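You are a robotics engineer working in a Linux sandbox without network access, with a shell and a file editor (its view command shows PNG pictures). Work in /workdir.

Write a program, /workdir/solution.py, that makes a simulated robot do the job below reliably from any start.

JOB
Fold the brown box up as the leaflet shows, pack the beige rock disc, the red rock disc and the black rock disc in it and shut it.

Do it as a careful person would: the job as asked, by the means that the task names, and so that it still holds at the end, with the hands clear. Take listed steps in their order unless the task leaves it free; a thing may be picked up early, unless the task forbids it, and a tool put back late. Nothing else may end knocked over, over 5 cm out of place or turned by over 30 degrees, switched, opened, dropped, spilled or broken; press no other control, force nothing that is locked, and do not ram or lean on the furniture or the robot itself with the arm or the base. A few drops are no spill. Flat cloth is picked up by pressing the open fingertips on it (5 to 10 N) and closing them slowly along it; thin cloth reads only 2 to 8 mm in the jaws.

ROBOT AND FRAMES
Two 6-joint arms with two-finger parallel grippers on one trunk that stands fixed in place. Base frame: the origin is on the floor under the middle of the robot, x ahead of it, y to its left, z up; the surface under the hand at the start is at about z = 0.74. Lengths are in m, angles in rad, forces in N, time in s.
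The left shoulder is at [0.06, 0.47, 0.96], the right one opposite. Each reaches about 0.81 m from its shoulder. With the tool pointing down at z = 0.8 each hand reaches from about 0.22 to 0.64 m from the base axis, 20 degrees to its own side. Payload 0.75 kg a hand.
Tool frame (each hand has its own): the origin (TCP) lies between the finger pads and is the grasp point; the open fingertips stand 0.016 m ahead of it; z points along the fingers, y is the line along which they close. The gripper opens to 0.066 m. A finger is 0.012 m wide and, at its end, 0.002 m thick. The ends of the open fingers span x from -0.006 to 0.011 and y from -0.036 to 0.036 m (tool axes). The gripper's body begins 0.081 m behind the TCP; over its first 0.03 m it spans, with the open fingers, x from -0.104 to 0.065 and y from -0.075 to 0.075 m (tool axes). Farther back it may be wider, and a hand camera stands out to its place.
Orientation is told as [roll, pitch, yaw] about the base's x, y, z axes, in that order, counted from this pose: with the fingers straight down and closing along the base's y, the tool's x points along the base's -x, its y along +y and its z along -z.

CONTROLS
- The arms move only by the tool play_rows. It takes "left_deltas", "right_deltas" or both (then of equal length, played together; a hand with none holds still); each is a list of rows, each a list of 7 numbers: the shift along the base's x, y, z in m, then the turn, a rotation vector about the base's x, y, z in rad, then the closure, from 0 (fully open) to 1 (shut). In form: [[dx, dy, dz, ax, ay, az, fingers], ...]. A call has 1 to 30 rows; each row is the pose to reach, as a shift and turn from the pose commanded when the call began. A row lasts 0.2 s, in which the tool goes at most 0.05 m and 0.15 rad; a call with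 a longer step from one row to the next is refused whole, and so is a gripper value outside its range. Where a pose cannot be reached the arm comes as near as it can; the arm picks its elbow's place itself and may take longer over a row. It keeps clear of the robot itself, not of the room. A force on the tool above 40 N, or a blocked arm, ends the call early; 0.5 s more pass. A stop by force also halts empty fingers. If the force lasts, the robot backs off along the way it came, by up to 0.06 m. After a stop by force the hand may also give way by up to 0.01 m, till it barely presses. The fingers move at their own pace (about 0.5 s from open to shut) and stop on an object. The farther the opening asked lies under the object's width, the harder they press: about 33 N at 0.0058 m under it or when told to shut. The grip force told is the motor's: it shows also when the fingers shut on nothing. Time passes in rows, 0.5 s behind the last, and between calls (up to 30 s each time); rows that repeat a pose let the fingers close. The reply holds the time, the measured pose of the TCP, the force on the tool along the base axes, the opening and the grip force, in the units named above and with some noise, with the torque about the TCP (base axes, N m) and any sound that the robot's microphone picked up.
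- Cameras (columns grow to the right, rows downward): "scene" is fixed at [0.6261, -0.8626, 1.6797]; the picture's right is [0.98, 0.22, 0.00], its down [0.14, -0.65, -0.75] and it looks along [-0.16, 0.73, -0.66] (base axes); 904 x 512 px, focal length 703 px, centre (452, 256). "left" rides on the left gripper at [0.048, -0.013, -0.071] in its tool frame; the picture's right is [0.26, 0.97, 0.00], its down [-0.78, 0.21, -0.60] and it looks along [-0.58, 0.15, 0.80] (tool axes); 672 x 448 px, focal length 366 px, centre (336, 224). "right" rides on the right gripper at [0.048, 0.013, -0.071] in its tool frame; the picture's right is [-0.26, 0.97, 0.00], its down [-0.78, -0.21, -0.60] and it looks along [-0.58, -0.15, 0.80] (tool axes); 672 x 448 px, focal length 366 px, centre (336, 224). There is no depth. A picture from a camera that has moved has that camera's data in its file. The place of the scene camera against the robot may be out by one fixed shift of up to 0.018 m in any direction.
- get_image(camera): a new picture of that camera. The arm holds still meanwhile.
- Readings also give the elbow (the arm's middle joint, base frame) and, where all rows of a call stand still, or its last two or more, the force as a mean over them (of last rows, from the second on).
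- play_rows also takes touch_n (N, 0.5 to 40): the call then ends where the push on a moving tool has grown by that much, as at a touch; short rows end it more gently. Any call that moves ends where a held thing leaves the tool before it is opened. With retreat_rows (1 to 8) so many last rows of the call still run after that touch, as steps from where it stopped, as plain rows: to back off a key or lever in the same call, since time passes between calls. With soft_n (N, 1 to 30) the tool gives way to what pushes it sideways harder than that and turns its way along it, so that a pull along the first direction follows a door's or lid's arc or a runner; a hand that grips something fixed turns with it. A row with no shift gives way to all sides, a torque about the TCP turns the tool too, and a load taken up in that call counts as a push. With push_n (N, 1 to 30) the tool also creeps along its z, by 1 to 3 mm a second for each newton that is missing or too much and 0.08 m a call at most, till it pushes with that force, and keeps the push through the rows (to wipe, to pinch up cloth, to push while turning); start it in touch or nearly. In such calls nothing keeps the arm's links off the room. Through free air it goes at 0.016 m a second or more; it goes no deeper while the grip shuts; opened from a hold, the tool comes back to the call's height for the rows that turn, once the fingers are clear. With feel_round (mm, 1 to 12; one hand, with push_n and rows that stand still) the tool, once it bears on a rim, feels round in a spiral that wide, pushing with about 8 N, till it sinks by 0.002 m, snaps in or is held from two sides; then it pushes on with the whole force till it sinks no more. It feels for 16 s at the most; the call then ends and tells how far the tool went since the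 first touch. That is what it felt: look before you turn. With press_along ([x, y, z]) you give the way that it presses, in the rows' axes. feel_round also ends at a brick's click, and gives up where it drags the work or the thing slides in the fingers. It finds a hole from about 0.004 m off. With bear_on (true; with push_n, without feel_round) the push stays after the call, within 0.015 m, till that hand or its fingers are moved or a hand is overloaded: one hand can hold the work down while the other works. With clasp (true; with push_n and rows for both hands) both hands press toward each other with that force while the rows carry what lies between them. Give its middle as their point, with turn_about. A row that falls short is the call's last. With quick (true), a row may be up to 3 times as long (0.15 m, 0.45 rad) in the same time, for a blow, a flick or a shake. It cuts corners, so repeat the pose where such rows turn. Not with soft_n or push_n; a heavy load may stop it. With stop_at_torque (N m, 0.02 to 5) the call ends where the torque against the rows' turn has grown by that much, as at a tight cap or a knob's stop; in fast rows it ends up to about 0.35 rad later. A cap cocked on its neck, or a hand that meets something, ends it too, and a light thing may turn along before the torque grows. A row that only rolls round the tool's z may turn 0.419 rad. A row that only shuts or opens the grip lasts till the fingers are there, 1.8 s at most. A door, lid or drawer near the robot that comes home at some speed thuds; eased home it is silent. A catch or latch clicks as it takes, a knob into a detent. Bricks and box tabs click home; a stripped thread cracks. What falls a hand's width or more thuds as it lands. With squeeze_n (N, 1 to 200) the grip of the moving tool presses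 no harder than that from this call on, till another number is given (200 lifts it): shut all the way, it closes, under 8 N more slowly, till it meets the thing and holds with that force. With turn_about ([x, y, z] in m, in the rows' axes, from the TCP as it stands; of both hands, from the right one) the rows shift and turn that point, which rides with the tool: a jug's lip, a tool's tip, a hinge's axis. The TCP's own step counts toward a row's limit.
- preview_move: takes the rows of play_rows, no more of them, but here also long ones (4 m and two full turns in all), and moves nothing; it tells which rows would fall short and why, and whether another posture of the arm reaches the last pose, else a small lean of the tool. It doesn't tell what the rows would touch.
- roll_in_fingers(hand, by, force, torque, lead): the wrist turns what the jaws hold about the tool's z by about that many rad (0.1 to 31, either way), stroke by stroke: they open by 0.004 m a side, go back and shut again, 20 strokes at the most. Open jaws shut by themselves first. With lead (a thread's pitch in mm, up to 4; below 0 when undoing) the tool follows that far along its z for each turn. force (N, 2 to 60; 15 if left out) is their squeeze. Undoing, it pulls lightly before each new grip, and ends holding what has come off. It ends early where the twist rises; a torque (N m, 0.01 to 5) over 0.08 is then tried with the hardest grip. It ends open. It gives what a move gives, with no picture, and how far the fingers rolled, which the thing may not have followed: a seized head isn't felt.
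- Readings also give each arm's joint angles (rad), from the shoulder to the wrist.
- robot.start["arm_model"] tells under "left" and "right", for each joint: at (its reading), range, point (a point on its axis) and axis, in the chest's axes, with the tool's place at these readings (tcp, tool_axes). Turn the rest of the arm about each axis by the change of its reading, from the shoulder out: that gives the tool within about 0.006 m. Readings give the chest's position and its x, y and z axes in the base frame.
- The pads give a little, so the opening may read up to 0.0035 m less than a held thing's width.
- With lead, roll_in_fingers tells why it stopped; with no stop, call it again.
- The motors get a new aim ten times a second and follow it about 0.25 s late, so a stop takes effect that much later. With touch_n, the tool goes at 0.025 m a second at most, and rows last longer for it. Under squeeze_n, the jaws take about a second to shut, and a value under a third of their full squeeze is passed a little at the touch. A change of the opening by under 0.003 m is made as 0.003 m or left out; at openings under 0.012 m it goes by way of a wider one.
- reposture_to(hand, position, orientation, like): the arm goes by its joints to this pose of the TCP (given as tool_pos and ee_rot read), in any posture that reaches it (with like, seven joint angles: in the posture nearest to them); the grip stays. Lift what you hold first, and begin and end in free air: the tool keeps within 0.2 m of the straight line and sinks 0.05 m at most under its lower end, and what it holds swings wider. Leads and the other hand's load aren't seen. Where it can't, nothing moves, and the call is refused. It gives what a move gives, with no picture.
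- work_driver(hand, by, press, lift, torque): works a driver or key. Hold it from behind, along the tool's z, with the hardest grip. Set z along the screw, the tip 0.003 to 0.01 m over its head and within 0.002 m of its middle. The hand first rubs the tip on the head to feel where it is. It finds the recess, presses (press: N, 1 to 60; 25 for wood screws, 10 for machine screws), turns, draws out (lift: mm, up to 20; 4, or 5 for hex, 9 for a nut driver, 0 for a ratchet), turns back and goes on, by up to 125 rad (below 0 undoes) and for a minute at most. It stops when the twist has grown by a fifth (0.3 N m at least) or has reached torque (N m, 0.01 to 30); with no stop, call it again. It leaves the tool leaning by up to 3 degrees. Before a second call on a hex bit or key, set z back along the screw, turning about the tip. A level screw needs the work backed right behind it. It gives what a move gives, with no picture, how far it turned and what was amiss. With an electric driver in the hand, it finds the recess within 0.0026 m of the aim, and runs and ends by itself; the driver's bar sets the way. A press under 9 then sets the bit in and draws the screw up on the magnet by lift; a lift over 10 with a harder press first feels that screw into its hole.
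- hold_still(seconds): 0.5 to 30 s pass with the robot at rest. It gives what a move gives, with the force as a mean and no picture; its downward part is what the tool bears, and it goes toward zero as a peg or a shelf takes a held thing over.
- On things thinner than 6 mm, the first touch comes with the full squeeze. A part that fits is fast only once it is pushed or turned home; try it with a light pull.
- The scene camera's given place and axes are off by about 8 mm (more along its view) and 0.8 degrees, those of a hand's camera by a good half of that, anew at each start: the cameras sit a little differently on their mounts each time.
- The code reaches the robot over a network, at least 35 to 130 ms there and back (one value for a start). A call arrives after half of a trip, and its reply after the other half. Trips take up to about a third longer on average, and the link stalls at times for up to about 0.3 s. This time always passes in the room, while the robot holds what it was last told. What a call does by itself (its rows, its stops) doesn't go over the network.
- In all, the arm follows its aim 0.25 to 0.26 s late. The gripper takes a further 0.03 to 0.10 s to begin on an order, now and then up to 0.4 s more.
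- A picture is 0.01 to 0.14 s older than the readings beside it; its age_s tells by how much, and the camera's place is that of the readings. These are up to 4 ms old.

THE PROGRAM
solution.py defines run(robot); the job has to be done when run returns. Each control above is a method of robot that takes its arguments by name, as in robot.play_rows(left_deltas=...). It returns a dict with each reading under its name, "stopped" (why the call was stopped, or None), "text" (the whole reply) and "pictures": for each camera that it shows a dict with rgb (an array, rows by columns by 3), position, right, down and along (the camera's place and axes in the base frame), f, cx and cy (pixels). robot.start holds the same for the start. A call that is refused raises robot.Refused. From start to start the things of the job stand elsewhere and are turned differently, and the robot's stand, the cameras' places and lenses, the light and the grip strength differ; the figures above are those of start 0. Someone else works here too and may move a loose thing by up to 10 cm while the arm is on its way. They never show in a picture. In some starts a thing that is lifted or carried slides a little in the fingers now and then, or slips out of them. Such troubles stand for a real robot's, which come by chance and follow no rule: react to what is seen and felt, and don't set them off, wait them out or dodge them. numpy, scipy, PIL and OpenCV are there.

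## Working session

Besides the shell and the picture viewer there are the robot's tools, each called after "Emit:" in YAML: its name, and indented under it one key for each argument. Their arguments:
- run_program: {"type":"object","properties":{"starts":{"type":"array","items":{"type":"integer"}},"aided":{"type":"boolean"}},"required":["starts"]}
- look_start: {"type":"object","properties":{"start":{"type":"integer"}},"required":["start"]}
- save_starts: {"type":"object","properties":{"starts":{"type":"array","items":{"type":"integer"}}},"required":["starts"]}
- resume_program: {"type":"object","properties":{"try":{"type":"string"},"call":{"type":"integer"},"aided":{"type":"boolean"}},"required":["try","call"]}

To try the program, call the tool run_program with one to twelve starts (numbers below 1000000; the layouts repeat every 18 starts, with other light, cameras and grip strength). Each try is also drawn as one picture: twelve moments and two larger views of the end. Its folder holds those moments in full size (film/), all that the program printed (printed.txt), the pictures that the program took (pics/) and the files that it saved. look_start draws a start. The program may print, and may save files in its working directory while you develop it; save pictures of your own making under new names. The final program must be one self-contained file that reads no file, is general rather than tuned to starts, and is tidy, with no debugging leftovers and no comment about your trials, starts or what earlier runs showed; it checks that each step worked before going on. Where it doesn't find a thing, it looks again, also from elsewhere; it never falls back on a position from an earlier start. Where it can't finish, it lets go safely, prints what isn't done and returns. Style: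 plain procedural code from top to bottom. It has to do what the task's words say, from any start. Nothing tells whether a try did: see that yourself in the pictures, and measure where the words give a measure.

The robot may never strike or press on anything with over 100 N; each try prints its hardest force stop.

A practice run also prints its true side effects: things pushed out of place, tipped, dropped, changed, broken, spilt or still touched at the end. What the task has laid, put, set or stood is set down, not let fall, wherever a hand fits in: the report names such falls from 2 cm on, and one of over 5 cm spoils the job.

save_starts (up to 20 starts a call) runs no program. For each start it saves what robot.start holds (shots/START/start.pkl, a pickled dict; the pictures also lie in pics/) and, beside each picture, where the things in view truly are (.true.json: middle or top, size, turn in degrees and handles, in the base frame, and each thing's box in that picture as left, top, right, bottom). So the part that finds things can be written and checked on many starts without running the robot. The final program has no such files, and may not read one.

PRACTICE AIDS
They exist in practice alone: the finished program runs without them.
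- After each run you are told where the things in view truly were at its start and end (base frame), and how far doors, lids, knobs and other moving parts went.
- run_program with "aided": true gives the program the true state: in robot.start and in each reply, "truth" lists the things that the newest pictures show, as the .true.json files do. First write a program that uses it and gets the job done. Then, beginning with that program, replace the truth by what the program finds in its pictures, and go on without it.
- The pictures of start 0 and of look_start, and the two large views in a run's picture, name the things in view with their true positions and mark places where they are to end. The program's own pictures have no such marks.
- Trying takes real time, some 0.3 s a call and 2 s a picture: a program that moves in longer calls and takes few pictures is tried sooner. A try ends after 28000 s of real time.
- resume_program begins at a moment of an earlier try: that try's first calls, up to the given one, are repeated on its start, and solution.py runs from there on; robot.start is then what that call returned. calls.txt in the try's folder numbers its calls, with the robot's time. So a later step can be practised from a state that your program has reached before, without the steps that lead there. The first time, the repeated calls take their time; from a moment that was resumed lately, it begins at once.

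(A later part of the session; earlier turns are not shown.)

View /workdir/v/m.png

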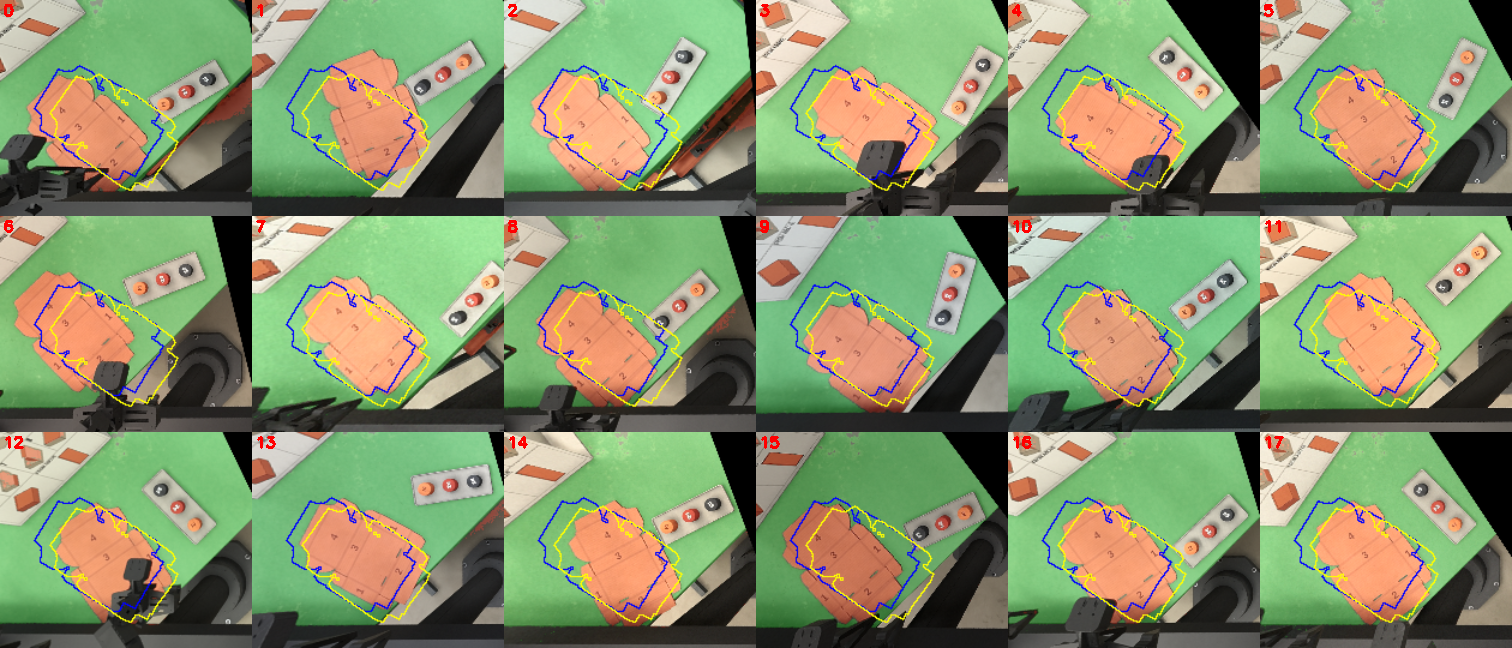

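```bash
cd /workdir; ls; ls src dev; wc -l src/*.py dev/lib.py dev/ops.py; cat src/0_head.py src/1_arm.py src/2_box.py
```

```text
dev
last.sh
pics
runs
shots
solution.py
src
start0
v
dev:
__pycache__
boxm.py
build.py
dry.py
kin.py
lay.pkl
lib.py
maps.pkl
ops.py
pnp.pkl
rect.py
sol.py
t1.py
t2.py
t20.py
t21.py
t3.py
t30.py
t31.py
t32.py
t4.py
t40.py
t41.py
t5.py
t50.py
t51.py
t52.py
t53.py
t6.py
t60.py
t61.py
t7.py
t8.py
t9.py

src:
0_head.py
1_arm.py
2_box.py
3_sight.py
   91 src/0_head.py
  110 src/1_arm.py
   81 src/2_box.py
  218 src/3_sight.py
  275 dev/lib.py
  364 dev/ops.py
 1139 total
"""Folds the brown mailer box, packs the three rock discs into it and shuts it.

Places on the box are told in its own frame, in mm and degrees: the origin lies on the table under the middle of
the base, X runs to the right side wall and Y toward the lid. A hinge reads 0 when flat and 90 when folded.
Card springs back by about two fifths, so every hinge is bent well past the angle at which it has to stay.
Poses in the base frame are pairs of a position (m) and a rotation matrix.
"""
import re

import cv2
import numpy as np
from scipy.optimize import least_squares
from scipy.spatial.transform import Rotation

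HANDS = ('left', 'right')
OTHER = {'left': 'right', 'right': 'left'}
SIDE = {'left': 1, 'right': -1}
UP = np.array([0., 0., 1.])
TABLE = 0.74
S = {}


class Trouble(Exception):
    """A step did not go as planned."""


# ---------------------------------------------------------------- small geometry

def sin(degrees):
    return np.sin(np.radians(degrees))


def cos(degrees):
    return np.cos(np.radians(degrees))


def unit(v):
    return np.asarray(v, float) / np.linalg.norm(v)


def turn(axis, angle):
    """Rotation by angle (rad) about a unit axis."""
    K = np.array([[0, -axis[2], axis[1]], [axis[2], 0, -axis[0]], [-axis[1], axis[0], 0]])
    return np.eye(3) + np.sin(angle) * K + (1 - np.cos(angle)) * K @ K


def from_rotvec(w):
    return Rotation.from_rotvec(w).as_matrix()


def to_rotvec(R):
    return Rotation.from_matrix(R).as_rotvec()


def axes(z, y):
    """Tool axes with the fingers along z that close along y."""
    z = unit(z)
    y = unit(np.asarray(y, float) - z * np.dot(y, z))
    return np.c_[np.cross(y, z), y, z]


def heading(azimuth):
    return np.array([cos(azimuth), sin(azimuth), 0])


def lean(azimuth, tilt):
    """Direction of fingers that point down, with their tips swung out toward the azimuth."""
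    return heading(azimuth) * sin(tilt) - UP * cos(tilt)


def blend(keys, steps):
    """Straight runs through the key rows, in which no column changes by more than its step."""
    keys = np.array(keys, float)
    rows = [keys[0]]
    for a, b in zip(keys[:-1], keys[1:]):
        n = max(1, int(np.ceil((abs(b - a) / steps).max() - 1e-9)))
        rows += [a + (b - a) * k / n for k in range(1, n + 1)]
    return rows


def between(a, b, step, swing=0.09):
    """Poses on the straight way from a (left out) to b."""
    d, w = b[0] - a[0], to_rotvec(b[1] @ a[1].T)
    n = int(max(1, np.ceil(np.linalg.norm(d) / step), np.ceil(np.linalg.norm(w) / swing)))
    return [(a[0] + d * k / n, from_rotvec(w * k / n) @ a[1]) for k in range(1, n + 1)]


def shifted(pose, by):
    return pose[0] + by, pose[1]


# ---------------------------------------------------------------- the arms

DOWN = np.diag([-1., 1., -1.])
TOOL_AT_ZERO = np.array([[0, 0, 1.], [0, 1, 0], [-1, 0, 0]])
JOINT_ZERO = np.array([0, 0, np.pi / 2, 0, 0, 0])
JOINT_RANGE = np.array([[-3.05, 3.05], [-1.815, 1.2217], [0.035, 3.106], [-3.05, 3.05], [-1.8326, 2.199], [-3.05, 3.05]])
JOINT_POINTS = np.array([[0.06, 0.47, 0.912], [0.06, 0.47, 0.96], [0.1196, 0.47, 1.26], [0.3196, 0.47, 1.26],
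                         [0.4195, 0.47, 1.26], [0.5242, 0.47, 1.26], [0.6193, 0.47, 1.26]])
FRICTION = np.array([2, 13.5, 5.5, 2.5, 2.5, 2]) * 1e-3     # rad by which each joint trails its command
GIVE = np.array([0, 3, 1.8, 12, 6, 70]) * 1e-3              # rad of sag for each N m of the arm's weight
STIFFNESS = np.array([57, 265, 227, 50, 55, 25.])           # N m / rad
TIP = np.array([0.003, 0, 0.016])
OPEN = 66.
PARK = {'left': (np.array([0.33, 0.38, 1.05]), DOWN), 'right': (np.array([0.33, -0.38, 1.05]), DOWN)}

# The hand as corner points and as balls (x, y, distance behind the fingertips[, radius]).
HULL = np.array([(a * (0.008 + 0.022 * k), b * (0.021 + 0.029 * k), 0.095 * k)
                 for k in np.linspace(0, 1, 9) for a in (1, -1) for b in (1, -1)]
                + [(x, y, d) for d in (0.092, 0.116) for x in (0.018, -0.018) for y in np.linspace(-0.072, 0.072, 5)]
                + [(-0.103, y, d) for y in (-0.024, 0.024) for d in (0.124, 0.15)]
                + [(0.054, y, d) for y in (-0.02, 0.02) for d in (0.094, 0.12)])
BALLS = np.array([(0, b * y, d, r) for b in (1, -1) for y, d, r in ((0.033, 0.003, 0.004), (0.036, 0.03, 0.013))]
                 + [(x, y, 0.062, 0.015) for y in (0.04, -0.04) for x in (-0.013, 0.013)]
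                 + [(x, y, 0.11, 0.018) for x in (-0.012, 0.012) for y in (-0.06, -0.02, 0.02, 0.06)]
                 + [(-0.085, 0, 0.135, 0.036), (-0.05, 0, 0.15, 0.025), (0.05, 0, 0.1, 0.022), (0, 0, 0.15, 0.036),
                    (0, 0, 0.18, 0.04), (0, 0, 0.216, 0.045)])


def forward(hand, q):
    """TCP position and axes, and a point on and the direction of each joint's axis."""
    s = SIDE[hand]
    home = JOINT_POINTS * [1, s, 1]
    R, t, points, directions = np.eye(3), np.zeros(3), [], []
    for point, axis, angle in zip(home, ([0, 0, -s], [0, 1, 0], [0, 1, 0], [-s, 0, 0], [0, 1, 0], [-s, 0, 0]),
                                  q - JOINT_ZERO):
        points.append(R @ point + t)
        directions.append(R @ axis)
        Q = turn(directions[-1], angle)
        R, t = Q @ R, Q @ (t - points[-1]) + points[-1]
    return R @ home[6] + t, R @ TOOL_AT_ZERO, np.array(points), np.array(directions)


def inverse(hand, pose):
    """Joint angles for a TCP pose, and the least reserve to a limit (below 0: out of reach)."""
    s = SIDE[hand]
    upper, fore, offset = 0.30586, 0.2999, np.arctan2(0.0596, 0.3)
    wrist = pose[0] - 0.1998 * pose[1][:, 2] - JOINT_POINTS[1] * [1, s, 1]
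    azimuth, span = np.arctan2(wrist[1], wrist[0]), np.linalg.norm(wrist)
    d = np.clip(span, 0.05, upper + fore - 1e-4)
    shoulder = (np.pi / 2 - np.arctan2(wrist[2], np.hypot(*wrist[:2])) - offset
                - np.arccos((upper ** 2 + d ** 2 - fore ** 2) / (2 * upper * d)))
    elbow = np.pi + offset - np.arccos((upper ** 2 + fore ** 2 - d ** 2) / (2 * upper * fore))
    M = (turn(UP, azimuth) @ turn([0, 1, 0], shoulder + elbow - np.pi / 2)).T @ pose[1] @ TOOL_AT_ZERO.T
    q = np.array([-s * azimuth, shoulder, elbow, -s * np.arctan2(M[1, 0], -M[2, 0]),
                  np.arccos(np.clip(M[0, 0], -1, 1)), -s * np.arctan2(M[0, 1], M[0, 2])])
    return q, min((q - JOINT_RANGE[:, 0]).min(), (JOINT_RANGE[:, 1] - q).min(), (upper + fore - span) * 10)


def sag(hand, q):
    """How far the arm's weight bends each joint."""
    _, R, P, A = forward(hand, q)
    masses = ((1, 0.79, 0.3 * P[1] + 0.7 * P[2]), (2, 0.32, 0.45 * P[2] + 0.55 * P[3]), (3, 0.41, (P[3] + P[4]) / 2),
              (4, 0.115, P[4] + 0.047 * R[:, 2]), (5, 0.6, P[4] + 0.11 * R[:, 2] - 0.01 * R[:, 0]))
    torque = np.zeros(6)
    for j, mass, centre in masses:
        torque[:j + 1] += (np.cross(centre - P[:j + 1], -9.81 * mass * UP) * A[:j + 1]).sum(1)
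    return torque * GIVE


def joints(hand):
    return np.array(S['reading'][hand + '_joint angles'])[[0, 1, 3, 4, 5, 6]]


def tool(hand):
    """Where the hand truly is."""
    return forward(hand, joints(hand) + S['calibration'][hand][:6])[:2]


def opening(hand):
    return S['reading'][hand + '_grip_width'] * 1e3


def on_hand(pose, points):
    return pose[0] + np.c_[points[:, :2], TIP[2] - points[:, 2]] @ pose[1].T


def arm_balls(hand, pose):
    P = forward(hand, inverse(hand, pose)[0])[2]
    forearm = P[4] + (P[2] - P[4]) * np.array([[0.25], [0.5], [0.75], [1]])
    return np.vstack([on_hand(pose, BALLS), forearm]), np.r_[BALLS[:, 3], [0.04] * 4]


def gap(hand, pose, other_pose):
    """Free space between the two arms."""
    (a, ra), (b, rb) = arm_balls(hand, pose), arm_balls(OTHER[hand], other_pose)
    return (np.linalg.norm(a[:, None] - b, axis=2) - ra[:, None] - rb).min()


def reserves(hand, pose):
    """Distance of a pose from the joint limits, the stretched wrist and the robot's own deck; 1 is plenty."""
    q, limit = inverse(hand, pose)
    P = on_hand(pose, HULL)
    off_deck = np.maximum(np.maximum(0.780 - P[:, 2], P[:, 2] - 0.837), 0)
    return limit / 0.06, (q[4] - 0.12) / 0.15, (2.7 - abs(q[3])) / 0.3, (P[:, 0] + 5 * off_deck - 0.1786).min() / 0.012


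def room(hand, pose):
    return min(*reserves(hand, pose), 0.3 + gap(hand, pose, S['aim'][OTHER[hand]]) / 0.025)


# ---------------------------------------------------------------- the box

CARD = 2.6
HALF = CARD / 2
RIM = 45.8


def make_panels():
    """For each panel of the flat blank: its parent, a point on its hinge, the hinge's axis and its outline."""
    def mirrored(half):
        return half + [(-x, y) for x, y in half[::-1]]

    panels = {
        'base': (None, (0, 0), (1, 0), mirrored([(96.5, -61.5), (96.5, 61.5)])),
        'front': ('base', (0, -61.5), (-1, 0), mirrored([(97.8, -104.7), (97.8, -64), (96.5, -61.5)])),
        'top': ('front', (0, -104.7), (-1, 0), mirrored([(94.5, -111.4), (94.5, -104.7)])),
        'inner': ('top', (0, -111.4), (-1, 0),
                  mirrored([(36.5, -153), (37.5, -155.6), (69, -155.6), (70, -152.9), (92.3, -152.9), (94.5, -111.4)])),
        'back': ('base', (0, 61.5), (1, 0), mirrored([(96.5, 61.5), (96.5, 104.7)])),
        'lid': ('back', (0, 104.7), (1, 0), mirrored([(92.6, 104.7), (92.6, 218.1)])),
        'flap': ('lid', (0, 218), (1, 0), mirrored([(86.8, 218.1), (75.6, 252.5)]))}
    for side, s in (('right', 1), ('left', -1)):
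        for name, parent, point, axis, outline in (
                (side, 'base', (s * 96.5, 0), (0, -s), [(96.5, -58.3), (139.8, -58.3), (139.8, 58.3), (96.5, 58.3)]),
                (side + ' front ear', side, (0, -58.3), (-1, 0),
                 [(99.6, -114), (128, -114), (138, -94.5), (138, -58.3), (99.6, -58.3)]),
                (side + ' back ear', side, (0, 58.3), (1, 0),
                 [(99.4, 58.3), (138, 58.3), (138, 89), (127.7, 108.7), (99.4, 108.7)]),
                (side + ' wing', 'lid', (s * 92, 0), (0, -s),
                 [(92.6, 110.9), (99, 112.2), (106, 117), (113, 124.5), (120, 135), (126.9, 148.8), (126.9, 197.7),
                  (92.6, 211.4)])):
            panels[name] = (parent, point, axis, [(s * x, y) for x, y in outline][::s])
    return {name: (parent, np.r_[point, 0.], np.r_[axis, 0.], np.array(outline, float))
            for name, (parent, point, axis, outline) in panels.items()}


PANELS = make_panels()
NAMES = list(PANELS)
SLOTS = [np.array([(s * x, y) for x, y in ((35, -57.2), (35, -52.8), (71.5, -52.8), (71.5, -57.2))][::s]) for s in (1, -1)]


def folded(folds):
    """Each panel's rotation and shift from the flat blank to the box frame."""
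    frames = {'base': (np.eye(3), UP * HALF)}
    for name, (parent, point, axis, _) in PANELS.items():
        if parent:
            (R, t), Q = frames[parent], turn(axis, np.radians(folds.get(name, 0)))
            frames[name] = (R @ Q, t + R @ (point - Q @ point))
    return frames


def box_axes(place=None):
    return turn(UP, (S['place'] if place is None else place)[2])


def from_box(points, place=None):
    place = S['place'] if place is None else place
    return np.asarray(points, float) @ box_axes(place).T * 1e-3 + [place[0], place[1], TABLE]


def to_box(points):
    return (points - from_box([0, 0, 0])) @ box_axes() * 1e3


def at(point, R, finger=0.):
    """Hand pose with a fingertip, so far along the tool's y, on a point of the box frame; R in the box's axes."""
    R = box_axes() @ R
    return from_box(point) - R @ (TIP + [0, finger * 1e-3, 0]), R


def on_panel(name, folds, point, z, y):
    """Like at(), with the point and the tool's axes told on the flat blank and carried along with a panel."""
    R, t = folded(folds)[name]
    return at(R @ point + t, axes(R @ z, R @ y))


def tip(hand, finger=0.):
    p, R = tool(hand)
    return to_box(p + R @ (TIP + [0, finger * 1e-3, 0]))
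```

```bash
cd /workdir; cat src/3_sight.py; cat dev/build.py
```

```text
# ---------------------------------------------------------------- seeing the box

def make_edges(step=4.):
    """Points on the cut edges: panel, place, outward normal and direction on the flat blank."""
    rows = []
    for index, (name, (_, _, _, outline)) in enumerate(PANELS.items()):
        others = [p[3].astype('f4') for other, p in PANELS.items() if other != name]
        for ring in [outline] + (SLOTS if name == 'base' else []):
            for a, b in zip(ring, np.roll(ring, -1, 0)):
                n, d = int(np.linalg.norm(b - a) / step), unit(b - a)
                for u in (np.arange(n) + 0.5) / n if n > 1 else []:
                    p, normal = a + (b - a) * u, np.array([d[1], -d[0]])
                    hinge = any(cv2.pointPolygonTest(o, tuple(p + 0.7 * normal), False) >= 0 for o in others)
                    rows.append(np.r_[index, p, 0, normal, 0, d, 0, not hinge])
    return np.array(rows)


EDGES = make_edges()


def prepared(shot, name):
    """Adds colour maps, measured against the green table so that light and colour cast drop out."""
    rgb = cv2.GaussianBlur(shot['rgb'].astype('f4'), (0, 0), 0.7) + 6
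    red, warm, bright = np.log(rgb[..., 0] / rgb[..., 1]), np.log(rgb[..., 1] / rgb[..., 2]), rgb.mean(2)
    green = (red < -0.03) & (warm > 0) & (bright > 70)
    if green.mean() > (0.2 if name in S['green'] else 0.01):
        counts, bins = np.histogram(red[green], np.arange(-0.5, 0, 0.01))
        green &= abs(red - bins[np.argmax(counts)]) < 0.04
        S['green'][name] = [np.median(m[green]) for m in (red, warm, bright)]
    red0, warm0, bright0 = S['green'].get(name, S['green']['scene'])
    red, warm, bright = red - red0, warm - warm0, bright / bright0
    table = (red - 0.5 * warm < 0.085) & (red < 0.12) & (warm > -0.1) & (bright > 0.3)
    card = (red > 0.2) & (red + warm > 0.3) & (bright > 0.25)
    return dict(shot, name=name, red=red, warm=warm, bright=bright, table=table.astype('f4'), card=card.astype('f4'),
                told=(np.array(shot['position'], float),
                      Rotation.from_matrix(np.array([shot['right'], shot['down'], shot['along']]).T).as_matrix()))


def camera(pic, calibration=None):
    """True position and axes of a picture's camera."""
    x = S['calibration'][pic['name']] if calibration is None else calibration
    if pic['name'] == 'scene':
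        return pic['told'][0] + x[:3], from_rotvec(x[3:]) @ pic['told'][1]
    p0, R0 = forward(pic['name'], pic['joints'])[:2]
    p, R = forward(pic['name'], pic['joints'] + x[:6])[:2]
    return p + R @ (R0.T @ (pic['told'][0] - p0) + x[6:9]), R @ from_rotvec(x[9:]) @ R0.T @ pic['told'][1]


def project(pic, cam, points):
    Q = (points - cam[0]) @ cam[1]
    return Q[..., :2] / np.maximum(Q[..., 2:], 0.01) * pic['f'] + [pic['cx'] - 0.5, pic['cy'] - 0.5]


def sample(image, pixels):
    pixels = pixels.astype('f4').reshape(len(pixels), -1, 2)
    return cv2.remap(image, pixels[..., 0], pixels[..., 1], cv2.INTER_LINEAR)


def silhouette(pic, cam, place, frames):
    mask = np.zeros(pic['red'].shape, np.uint8)

    def fill(name, ring, z, value):
        points = from_box(np.c_[ring, np.full(len(ring), z)] @ frames[name][0].T + frames[name][1], place)
        cv2.fillPoly(mask, [np.round(np.clip(project(pic, cam, points), -4000, 4000) * 8).astype('i4')], value, shift=3)

    for name, panel in PANELS.items():
        for z in (HALF, 0, -HALF):
            fill(name, panel[3], z, 1)
        for slot in SLOTS if name == 'base' else []:
            fill(name, slot, 0, 0)
    return mask


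def carried(index, points, frames, shift=1):
    """Points (or, without shift, directions) of the flat blank, carried to the box frame by their panels."""
    index = index.astype(int)
    R, t = (np.array([frames[name][k] for name in NAMES]) for k in (0, 1))
    return np.einsum('nij,nj->ni', R[index], points) + shift * t[index]


def outline(pic, cam, place, folds):
    """Edge points that should stand out against the table: panel, place on the blank, pixel, outward direction."""
    frames, index = folded(folds), EDGES[:, 0]
    eye = (cam[0] - from_box([0, 0, 0], place)) @ box_axes(place) * 1e3
    view = np.array([(eye - frames[name][1]) @ frames[name][0] for name in NAMES])[index.astype(int)] - EDGES[:, 1:4]
    face = np.sign(view[:, 2])
    points = EDGES[:, 1:4] + UP * (HALF * face * np.where((view * EDGES[:, 4:7]).sum(1) > 0, -1, 1))[:, None]
    world, ahead = (from_box(carried(index, points + k * EDGES[:, 7:10], frames), place) for k in (0, 1))
    pixels = project(pic, cam, world)
    normal = (project(pic, cam, ahead) - pixels)[:, ::-1] * [-1, 1] * face[:, None]
    normal /= np.linalg.norm(normal, axis=1)[:, None] + 1e-9
    covered = sample(silhouette(pic, cam, place, frames).astype('f4'),
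                     pixels[:, None] + normal[:, None] * np.array([[-2], [2.2], [3.5]])) > 0.5
    keep = covered[:, 0] & ~covered[:, 1:].any(1) & ((world - cam[0]) @ cam[1][:, 2] > 0.03)
    return index[keep], points[keep], pixels[keep], normal[keep]


def matched(pic, cam, place, folds, reach):
    """Outline points, each with the line across the picture on which card really gives way to table near it."""
    index, points, pixels, normal = outline(pic, cam, place, folds)
    if not len(index):
        return index, points, normal, index
    s = np.arange(-reach - 3, reach + 3.1, 0.5)
    red, card, table = (sample(pic[k], pixels[:, None] + normal[:, None] * s[:, None]) for k in ('red', 'card', 'table'))
    drop = (red[:, :-10] - red[:, 10:]) * (card[:, :-10] > 0.5) * (table[:, 10:] > 0.5)
    sharp = (red[:, 3:-7] - red[:, 7:-3]) * (drop > 0.15) * (1 - 0.3 * abs(s[5:-5]) / (reach + 3))
    first, rows = np.argmax(sharp, 1), np.arange(len(index))
    window = red[rows[:, None], first[:, None] + np.arange(11)]
    share = np.clip((window - window[:, -1:]) / np.maximum(window[:, :1] - window[:, -1:], 1e-3), 0, 1)
    level = (pixels * normal).sum(1) + s[first] + 0.5 * (share.sum(1) - 0.5)
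    good = sharp[rows, first] > 0.05
    return index[good], points[good], normal[good], level[good]


def misfit(pic, cam, place, frames, match):
    index, points, normal, level = match
    return (project(pic, cam, from_box(carried(index, points, frames), place)) * normal).sum(1) - level


def descend(residuals, x, prior, spread, tolerance, rounds=3):
    """Robust Gauss-Newton steps; returns the parameters, their information matrix and the residuals."""
    for _ in range(rounds):
        r = residuals(x)
        J = np.array([(residuals(x + d) - r) for d in np.diag(spread * 1e-3)]).T / (spread * 1e-3)
        weight = 1 / (1 + (r / tolerance) ** 2)
        information = J.T @ (J * weight[:, None])
        x = x - np.linalg.solve(information + np.diag(spread ** -2.), J.T @ (weight * r) + (x - prior) / spread ** 2)
    return x, information, residuals(x)


def place_camera(pic):
    """Where a camera must stand to see the flat blank as it does, with the information matrix; None if unclear."""
    cam, frames = camera(pic), folded({})
    _, _, pixels, normal = outline(pic, cam, S['place'], {})
    if len(pixels) < 60:
        return None
    nods = np.radians(np.arange(-9, 9.1, 0.75))
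    turns = from_rotvec([(a, b, c) for a in nods for b in nods for c in nods[::4]])
    centre, score = [pic['cx'] - 0.5, pic['cy'] - 0.5], 0
    for side in (-1, 1):
        rays = np.c_[(pixels + 6 * side * normal - centre) / pic['f'], np.ones(len(pixels))][::2] @ turns
        score -= side * sample(pic['card'] - pic['table'], rays[..., :2] / rays[..., 2:] * pic['f'] + centre).sum(1)
    first, x = cam[1] @ turns[np.argmax(score)], np.zeros(6)

    def moved(x):
        return cam[0] + x[:3], from_rotvec(x[3:]) @ first

    for reach in (12, 8, 5, 3, 2, 2):
        match = matched(pic, moved(x), S['place'], {}, reach)
        if len(match[0]) < 60:
            return None
        x, information, r = descend(lambda x: misfit(pic, moved(x), S['place'], frames, match), x, x,
                                    np.repeat([0.01, 0.03], 3) / np.sqrt(reach), 0.3 * reach)
    return (moved(x), information) if np.median(abs(r)) < 0.5 else None


def calibrate(pics):
    """Finds the joints' offsets, the cameras' true places and the blank's place from pictures of the flat blank."""
    views = []
    for pic in pics:
        found = place_camera(pic)
        if found:
            doubt = np.linalg.inv(found[1]) + np.diag(np.repeat([0.0004, 0.0015], 3) ** 2)
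            views.append((pic, found[0], np.linalg.cholesky(np.linalg.inv(doubt)).T))
    if any(sum(view[0]['name'] == name for view in views) < n for name, n in (('left', 4), ('right', 4), ('scene', 1))):
        raise Trouble('too few clear views of the blank')
    spread = np.r_[[0.03, 0.015, 0.02, 0.05, 0.03, 0.04, 0.004, 0.004, 0.004, 0.007, 0.007, 0.002] * 2,
                   [0.02] * 3, [0.015] * 3, 1, 1, 1]
    origin = from_box([0, 0, 0])

    def parts(x):
        return {'left': x[:12], 'right': x[12:24], 'scene': x[24:30]}

    def residuals(x):
        Q, out = turn(UP, x[32]), []
        for pic, seen, weight in views:
            p, R = camera(pic, parts(x)[pic['name']])
            out.append(weight @ np.r_[(p - origin - [x[30], x[31], 0]) @ Q + origin - seen[0], to_rotvec(Q.T @ R @ seen[1].T)])
        return np.r_[np.concatenate(out), x / spread]

    x = least_squares(residuals, np.zeros(33), loss='soft_l1', f_scale=2, x_scale=spread).x
    if np.sqrt(np.mean(residuals(x)[:-33] ** 2)) > 2.5:
        raise Trouble('the views of the blank do not agree')
    S['calibration'], S['place'] = parts(x), S['place'] + x[30:]


MAP_CORNER, MAP_CELL, MAP_SIZE = np.array([0., -0.5]), 0.004, (225, 300)


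def from_above(pic, image, height=0.):
    """A picture's map laid out on a level over the table, with rows along the base's x."""
    cells = np.moveaxis(np.indices(MAP_SIZE), 0, -1) * MAP_CELL + MAP_CORNER
    return sample(image, project(pic, camera(pic), np.dstack([cells, np.full(MAP_SIZE, TABLE + height)])))


def footprint(names, place, shape=MAP_SIZE, corner=MAP_CORNER):
    mask = np.zeros(shape, np.uint8)
    for name in names:
        ring = PANELS[name][3]
        cells = (from_box(np.c_[ring, np.zeros(len(ring))], place)[:, :2] - corner) / MAP_CELL
        cv2.fillPoly(mask, [np.round(cells[:, ::-1] * 8).astype('i4')], 1, shift=3)
    return mask


def search_blank(pic):
    """Looks for the flat blank all over the table; returns how well it fits (1 at best) and its place."""
    card, table = from_above(pic, pic['card']), from_above(pic, pic['table'])
    found = []
    for yaw in np.radians(np.arange(-180, 180, 3)):
        inside = footprint(NAMES, [0, 0, yaw], (151, 151), -75 * MAP_CELL).astype('f4')
        around = cv2.dilate(inside, np.ones((11, 11))) - inside
        score = cv2.filter2D(card - table, -1, inside / inside.sum(), borderType=cv2.BORDER_CONSTANT)
        score += cv2.filter2D(table - card, -1, around / around.sum(), borderType=cv2.BORDER_CONSTANT)
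        found.append((score.max() / 2, *(np.unravel_index(score.argmax(), MAP_SIZE) * np.array(MAP_CELL) + MAP_CORNER), yaw))
    score, *place = max(found)
    return score, np.array(place)


import glob,sys
src=''.join(open(f).read() for f in sorted(glob.glob('/workdir/src/[0-9]_*.py')))
open('/workdir/dev/sol.py','w').write(src)
if len(sys.argv)>1:
    tail='' if sys.argv[1]=='final' else '\n\n'+open('/workdir/dev/tail.py').read()+'\n'+'\n'.join(sys.argv[2:])+'\n'
    open('/workdir/solution.py','w').write(src.rstrip('\n')+'\n'+tail)
```

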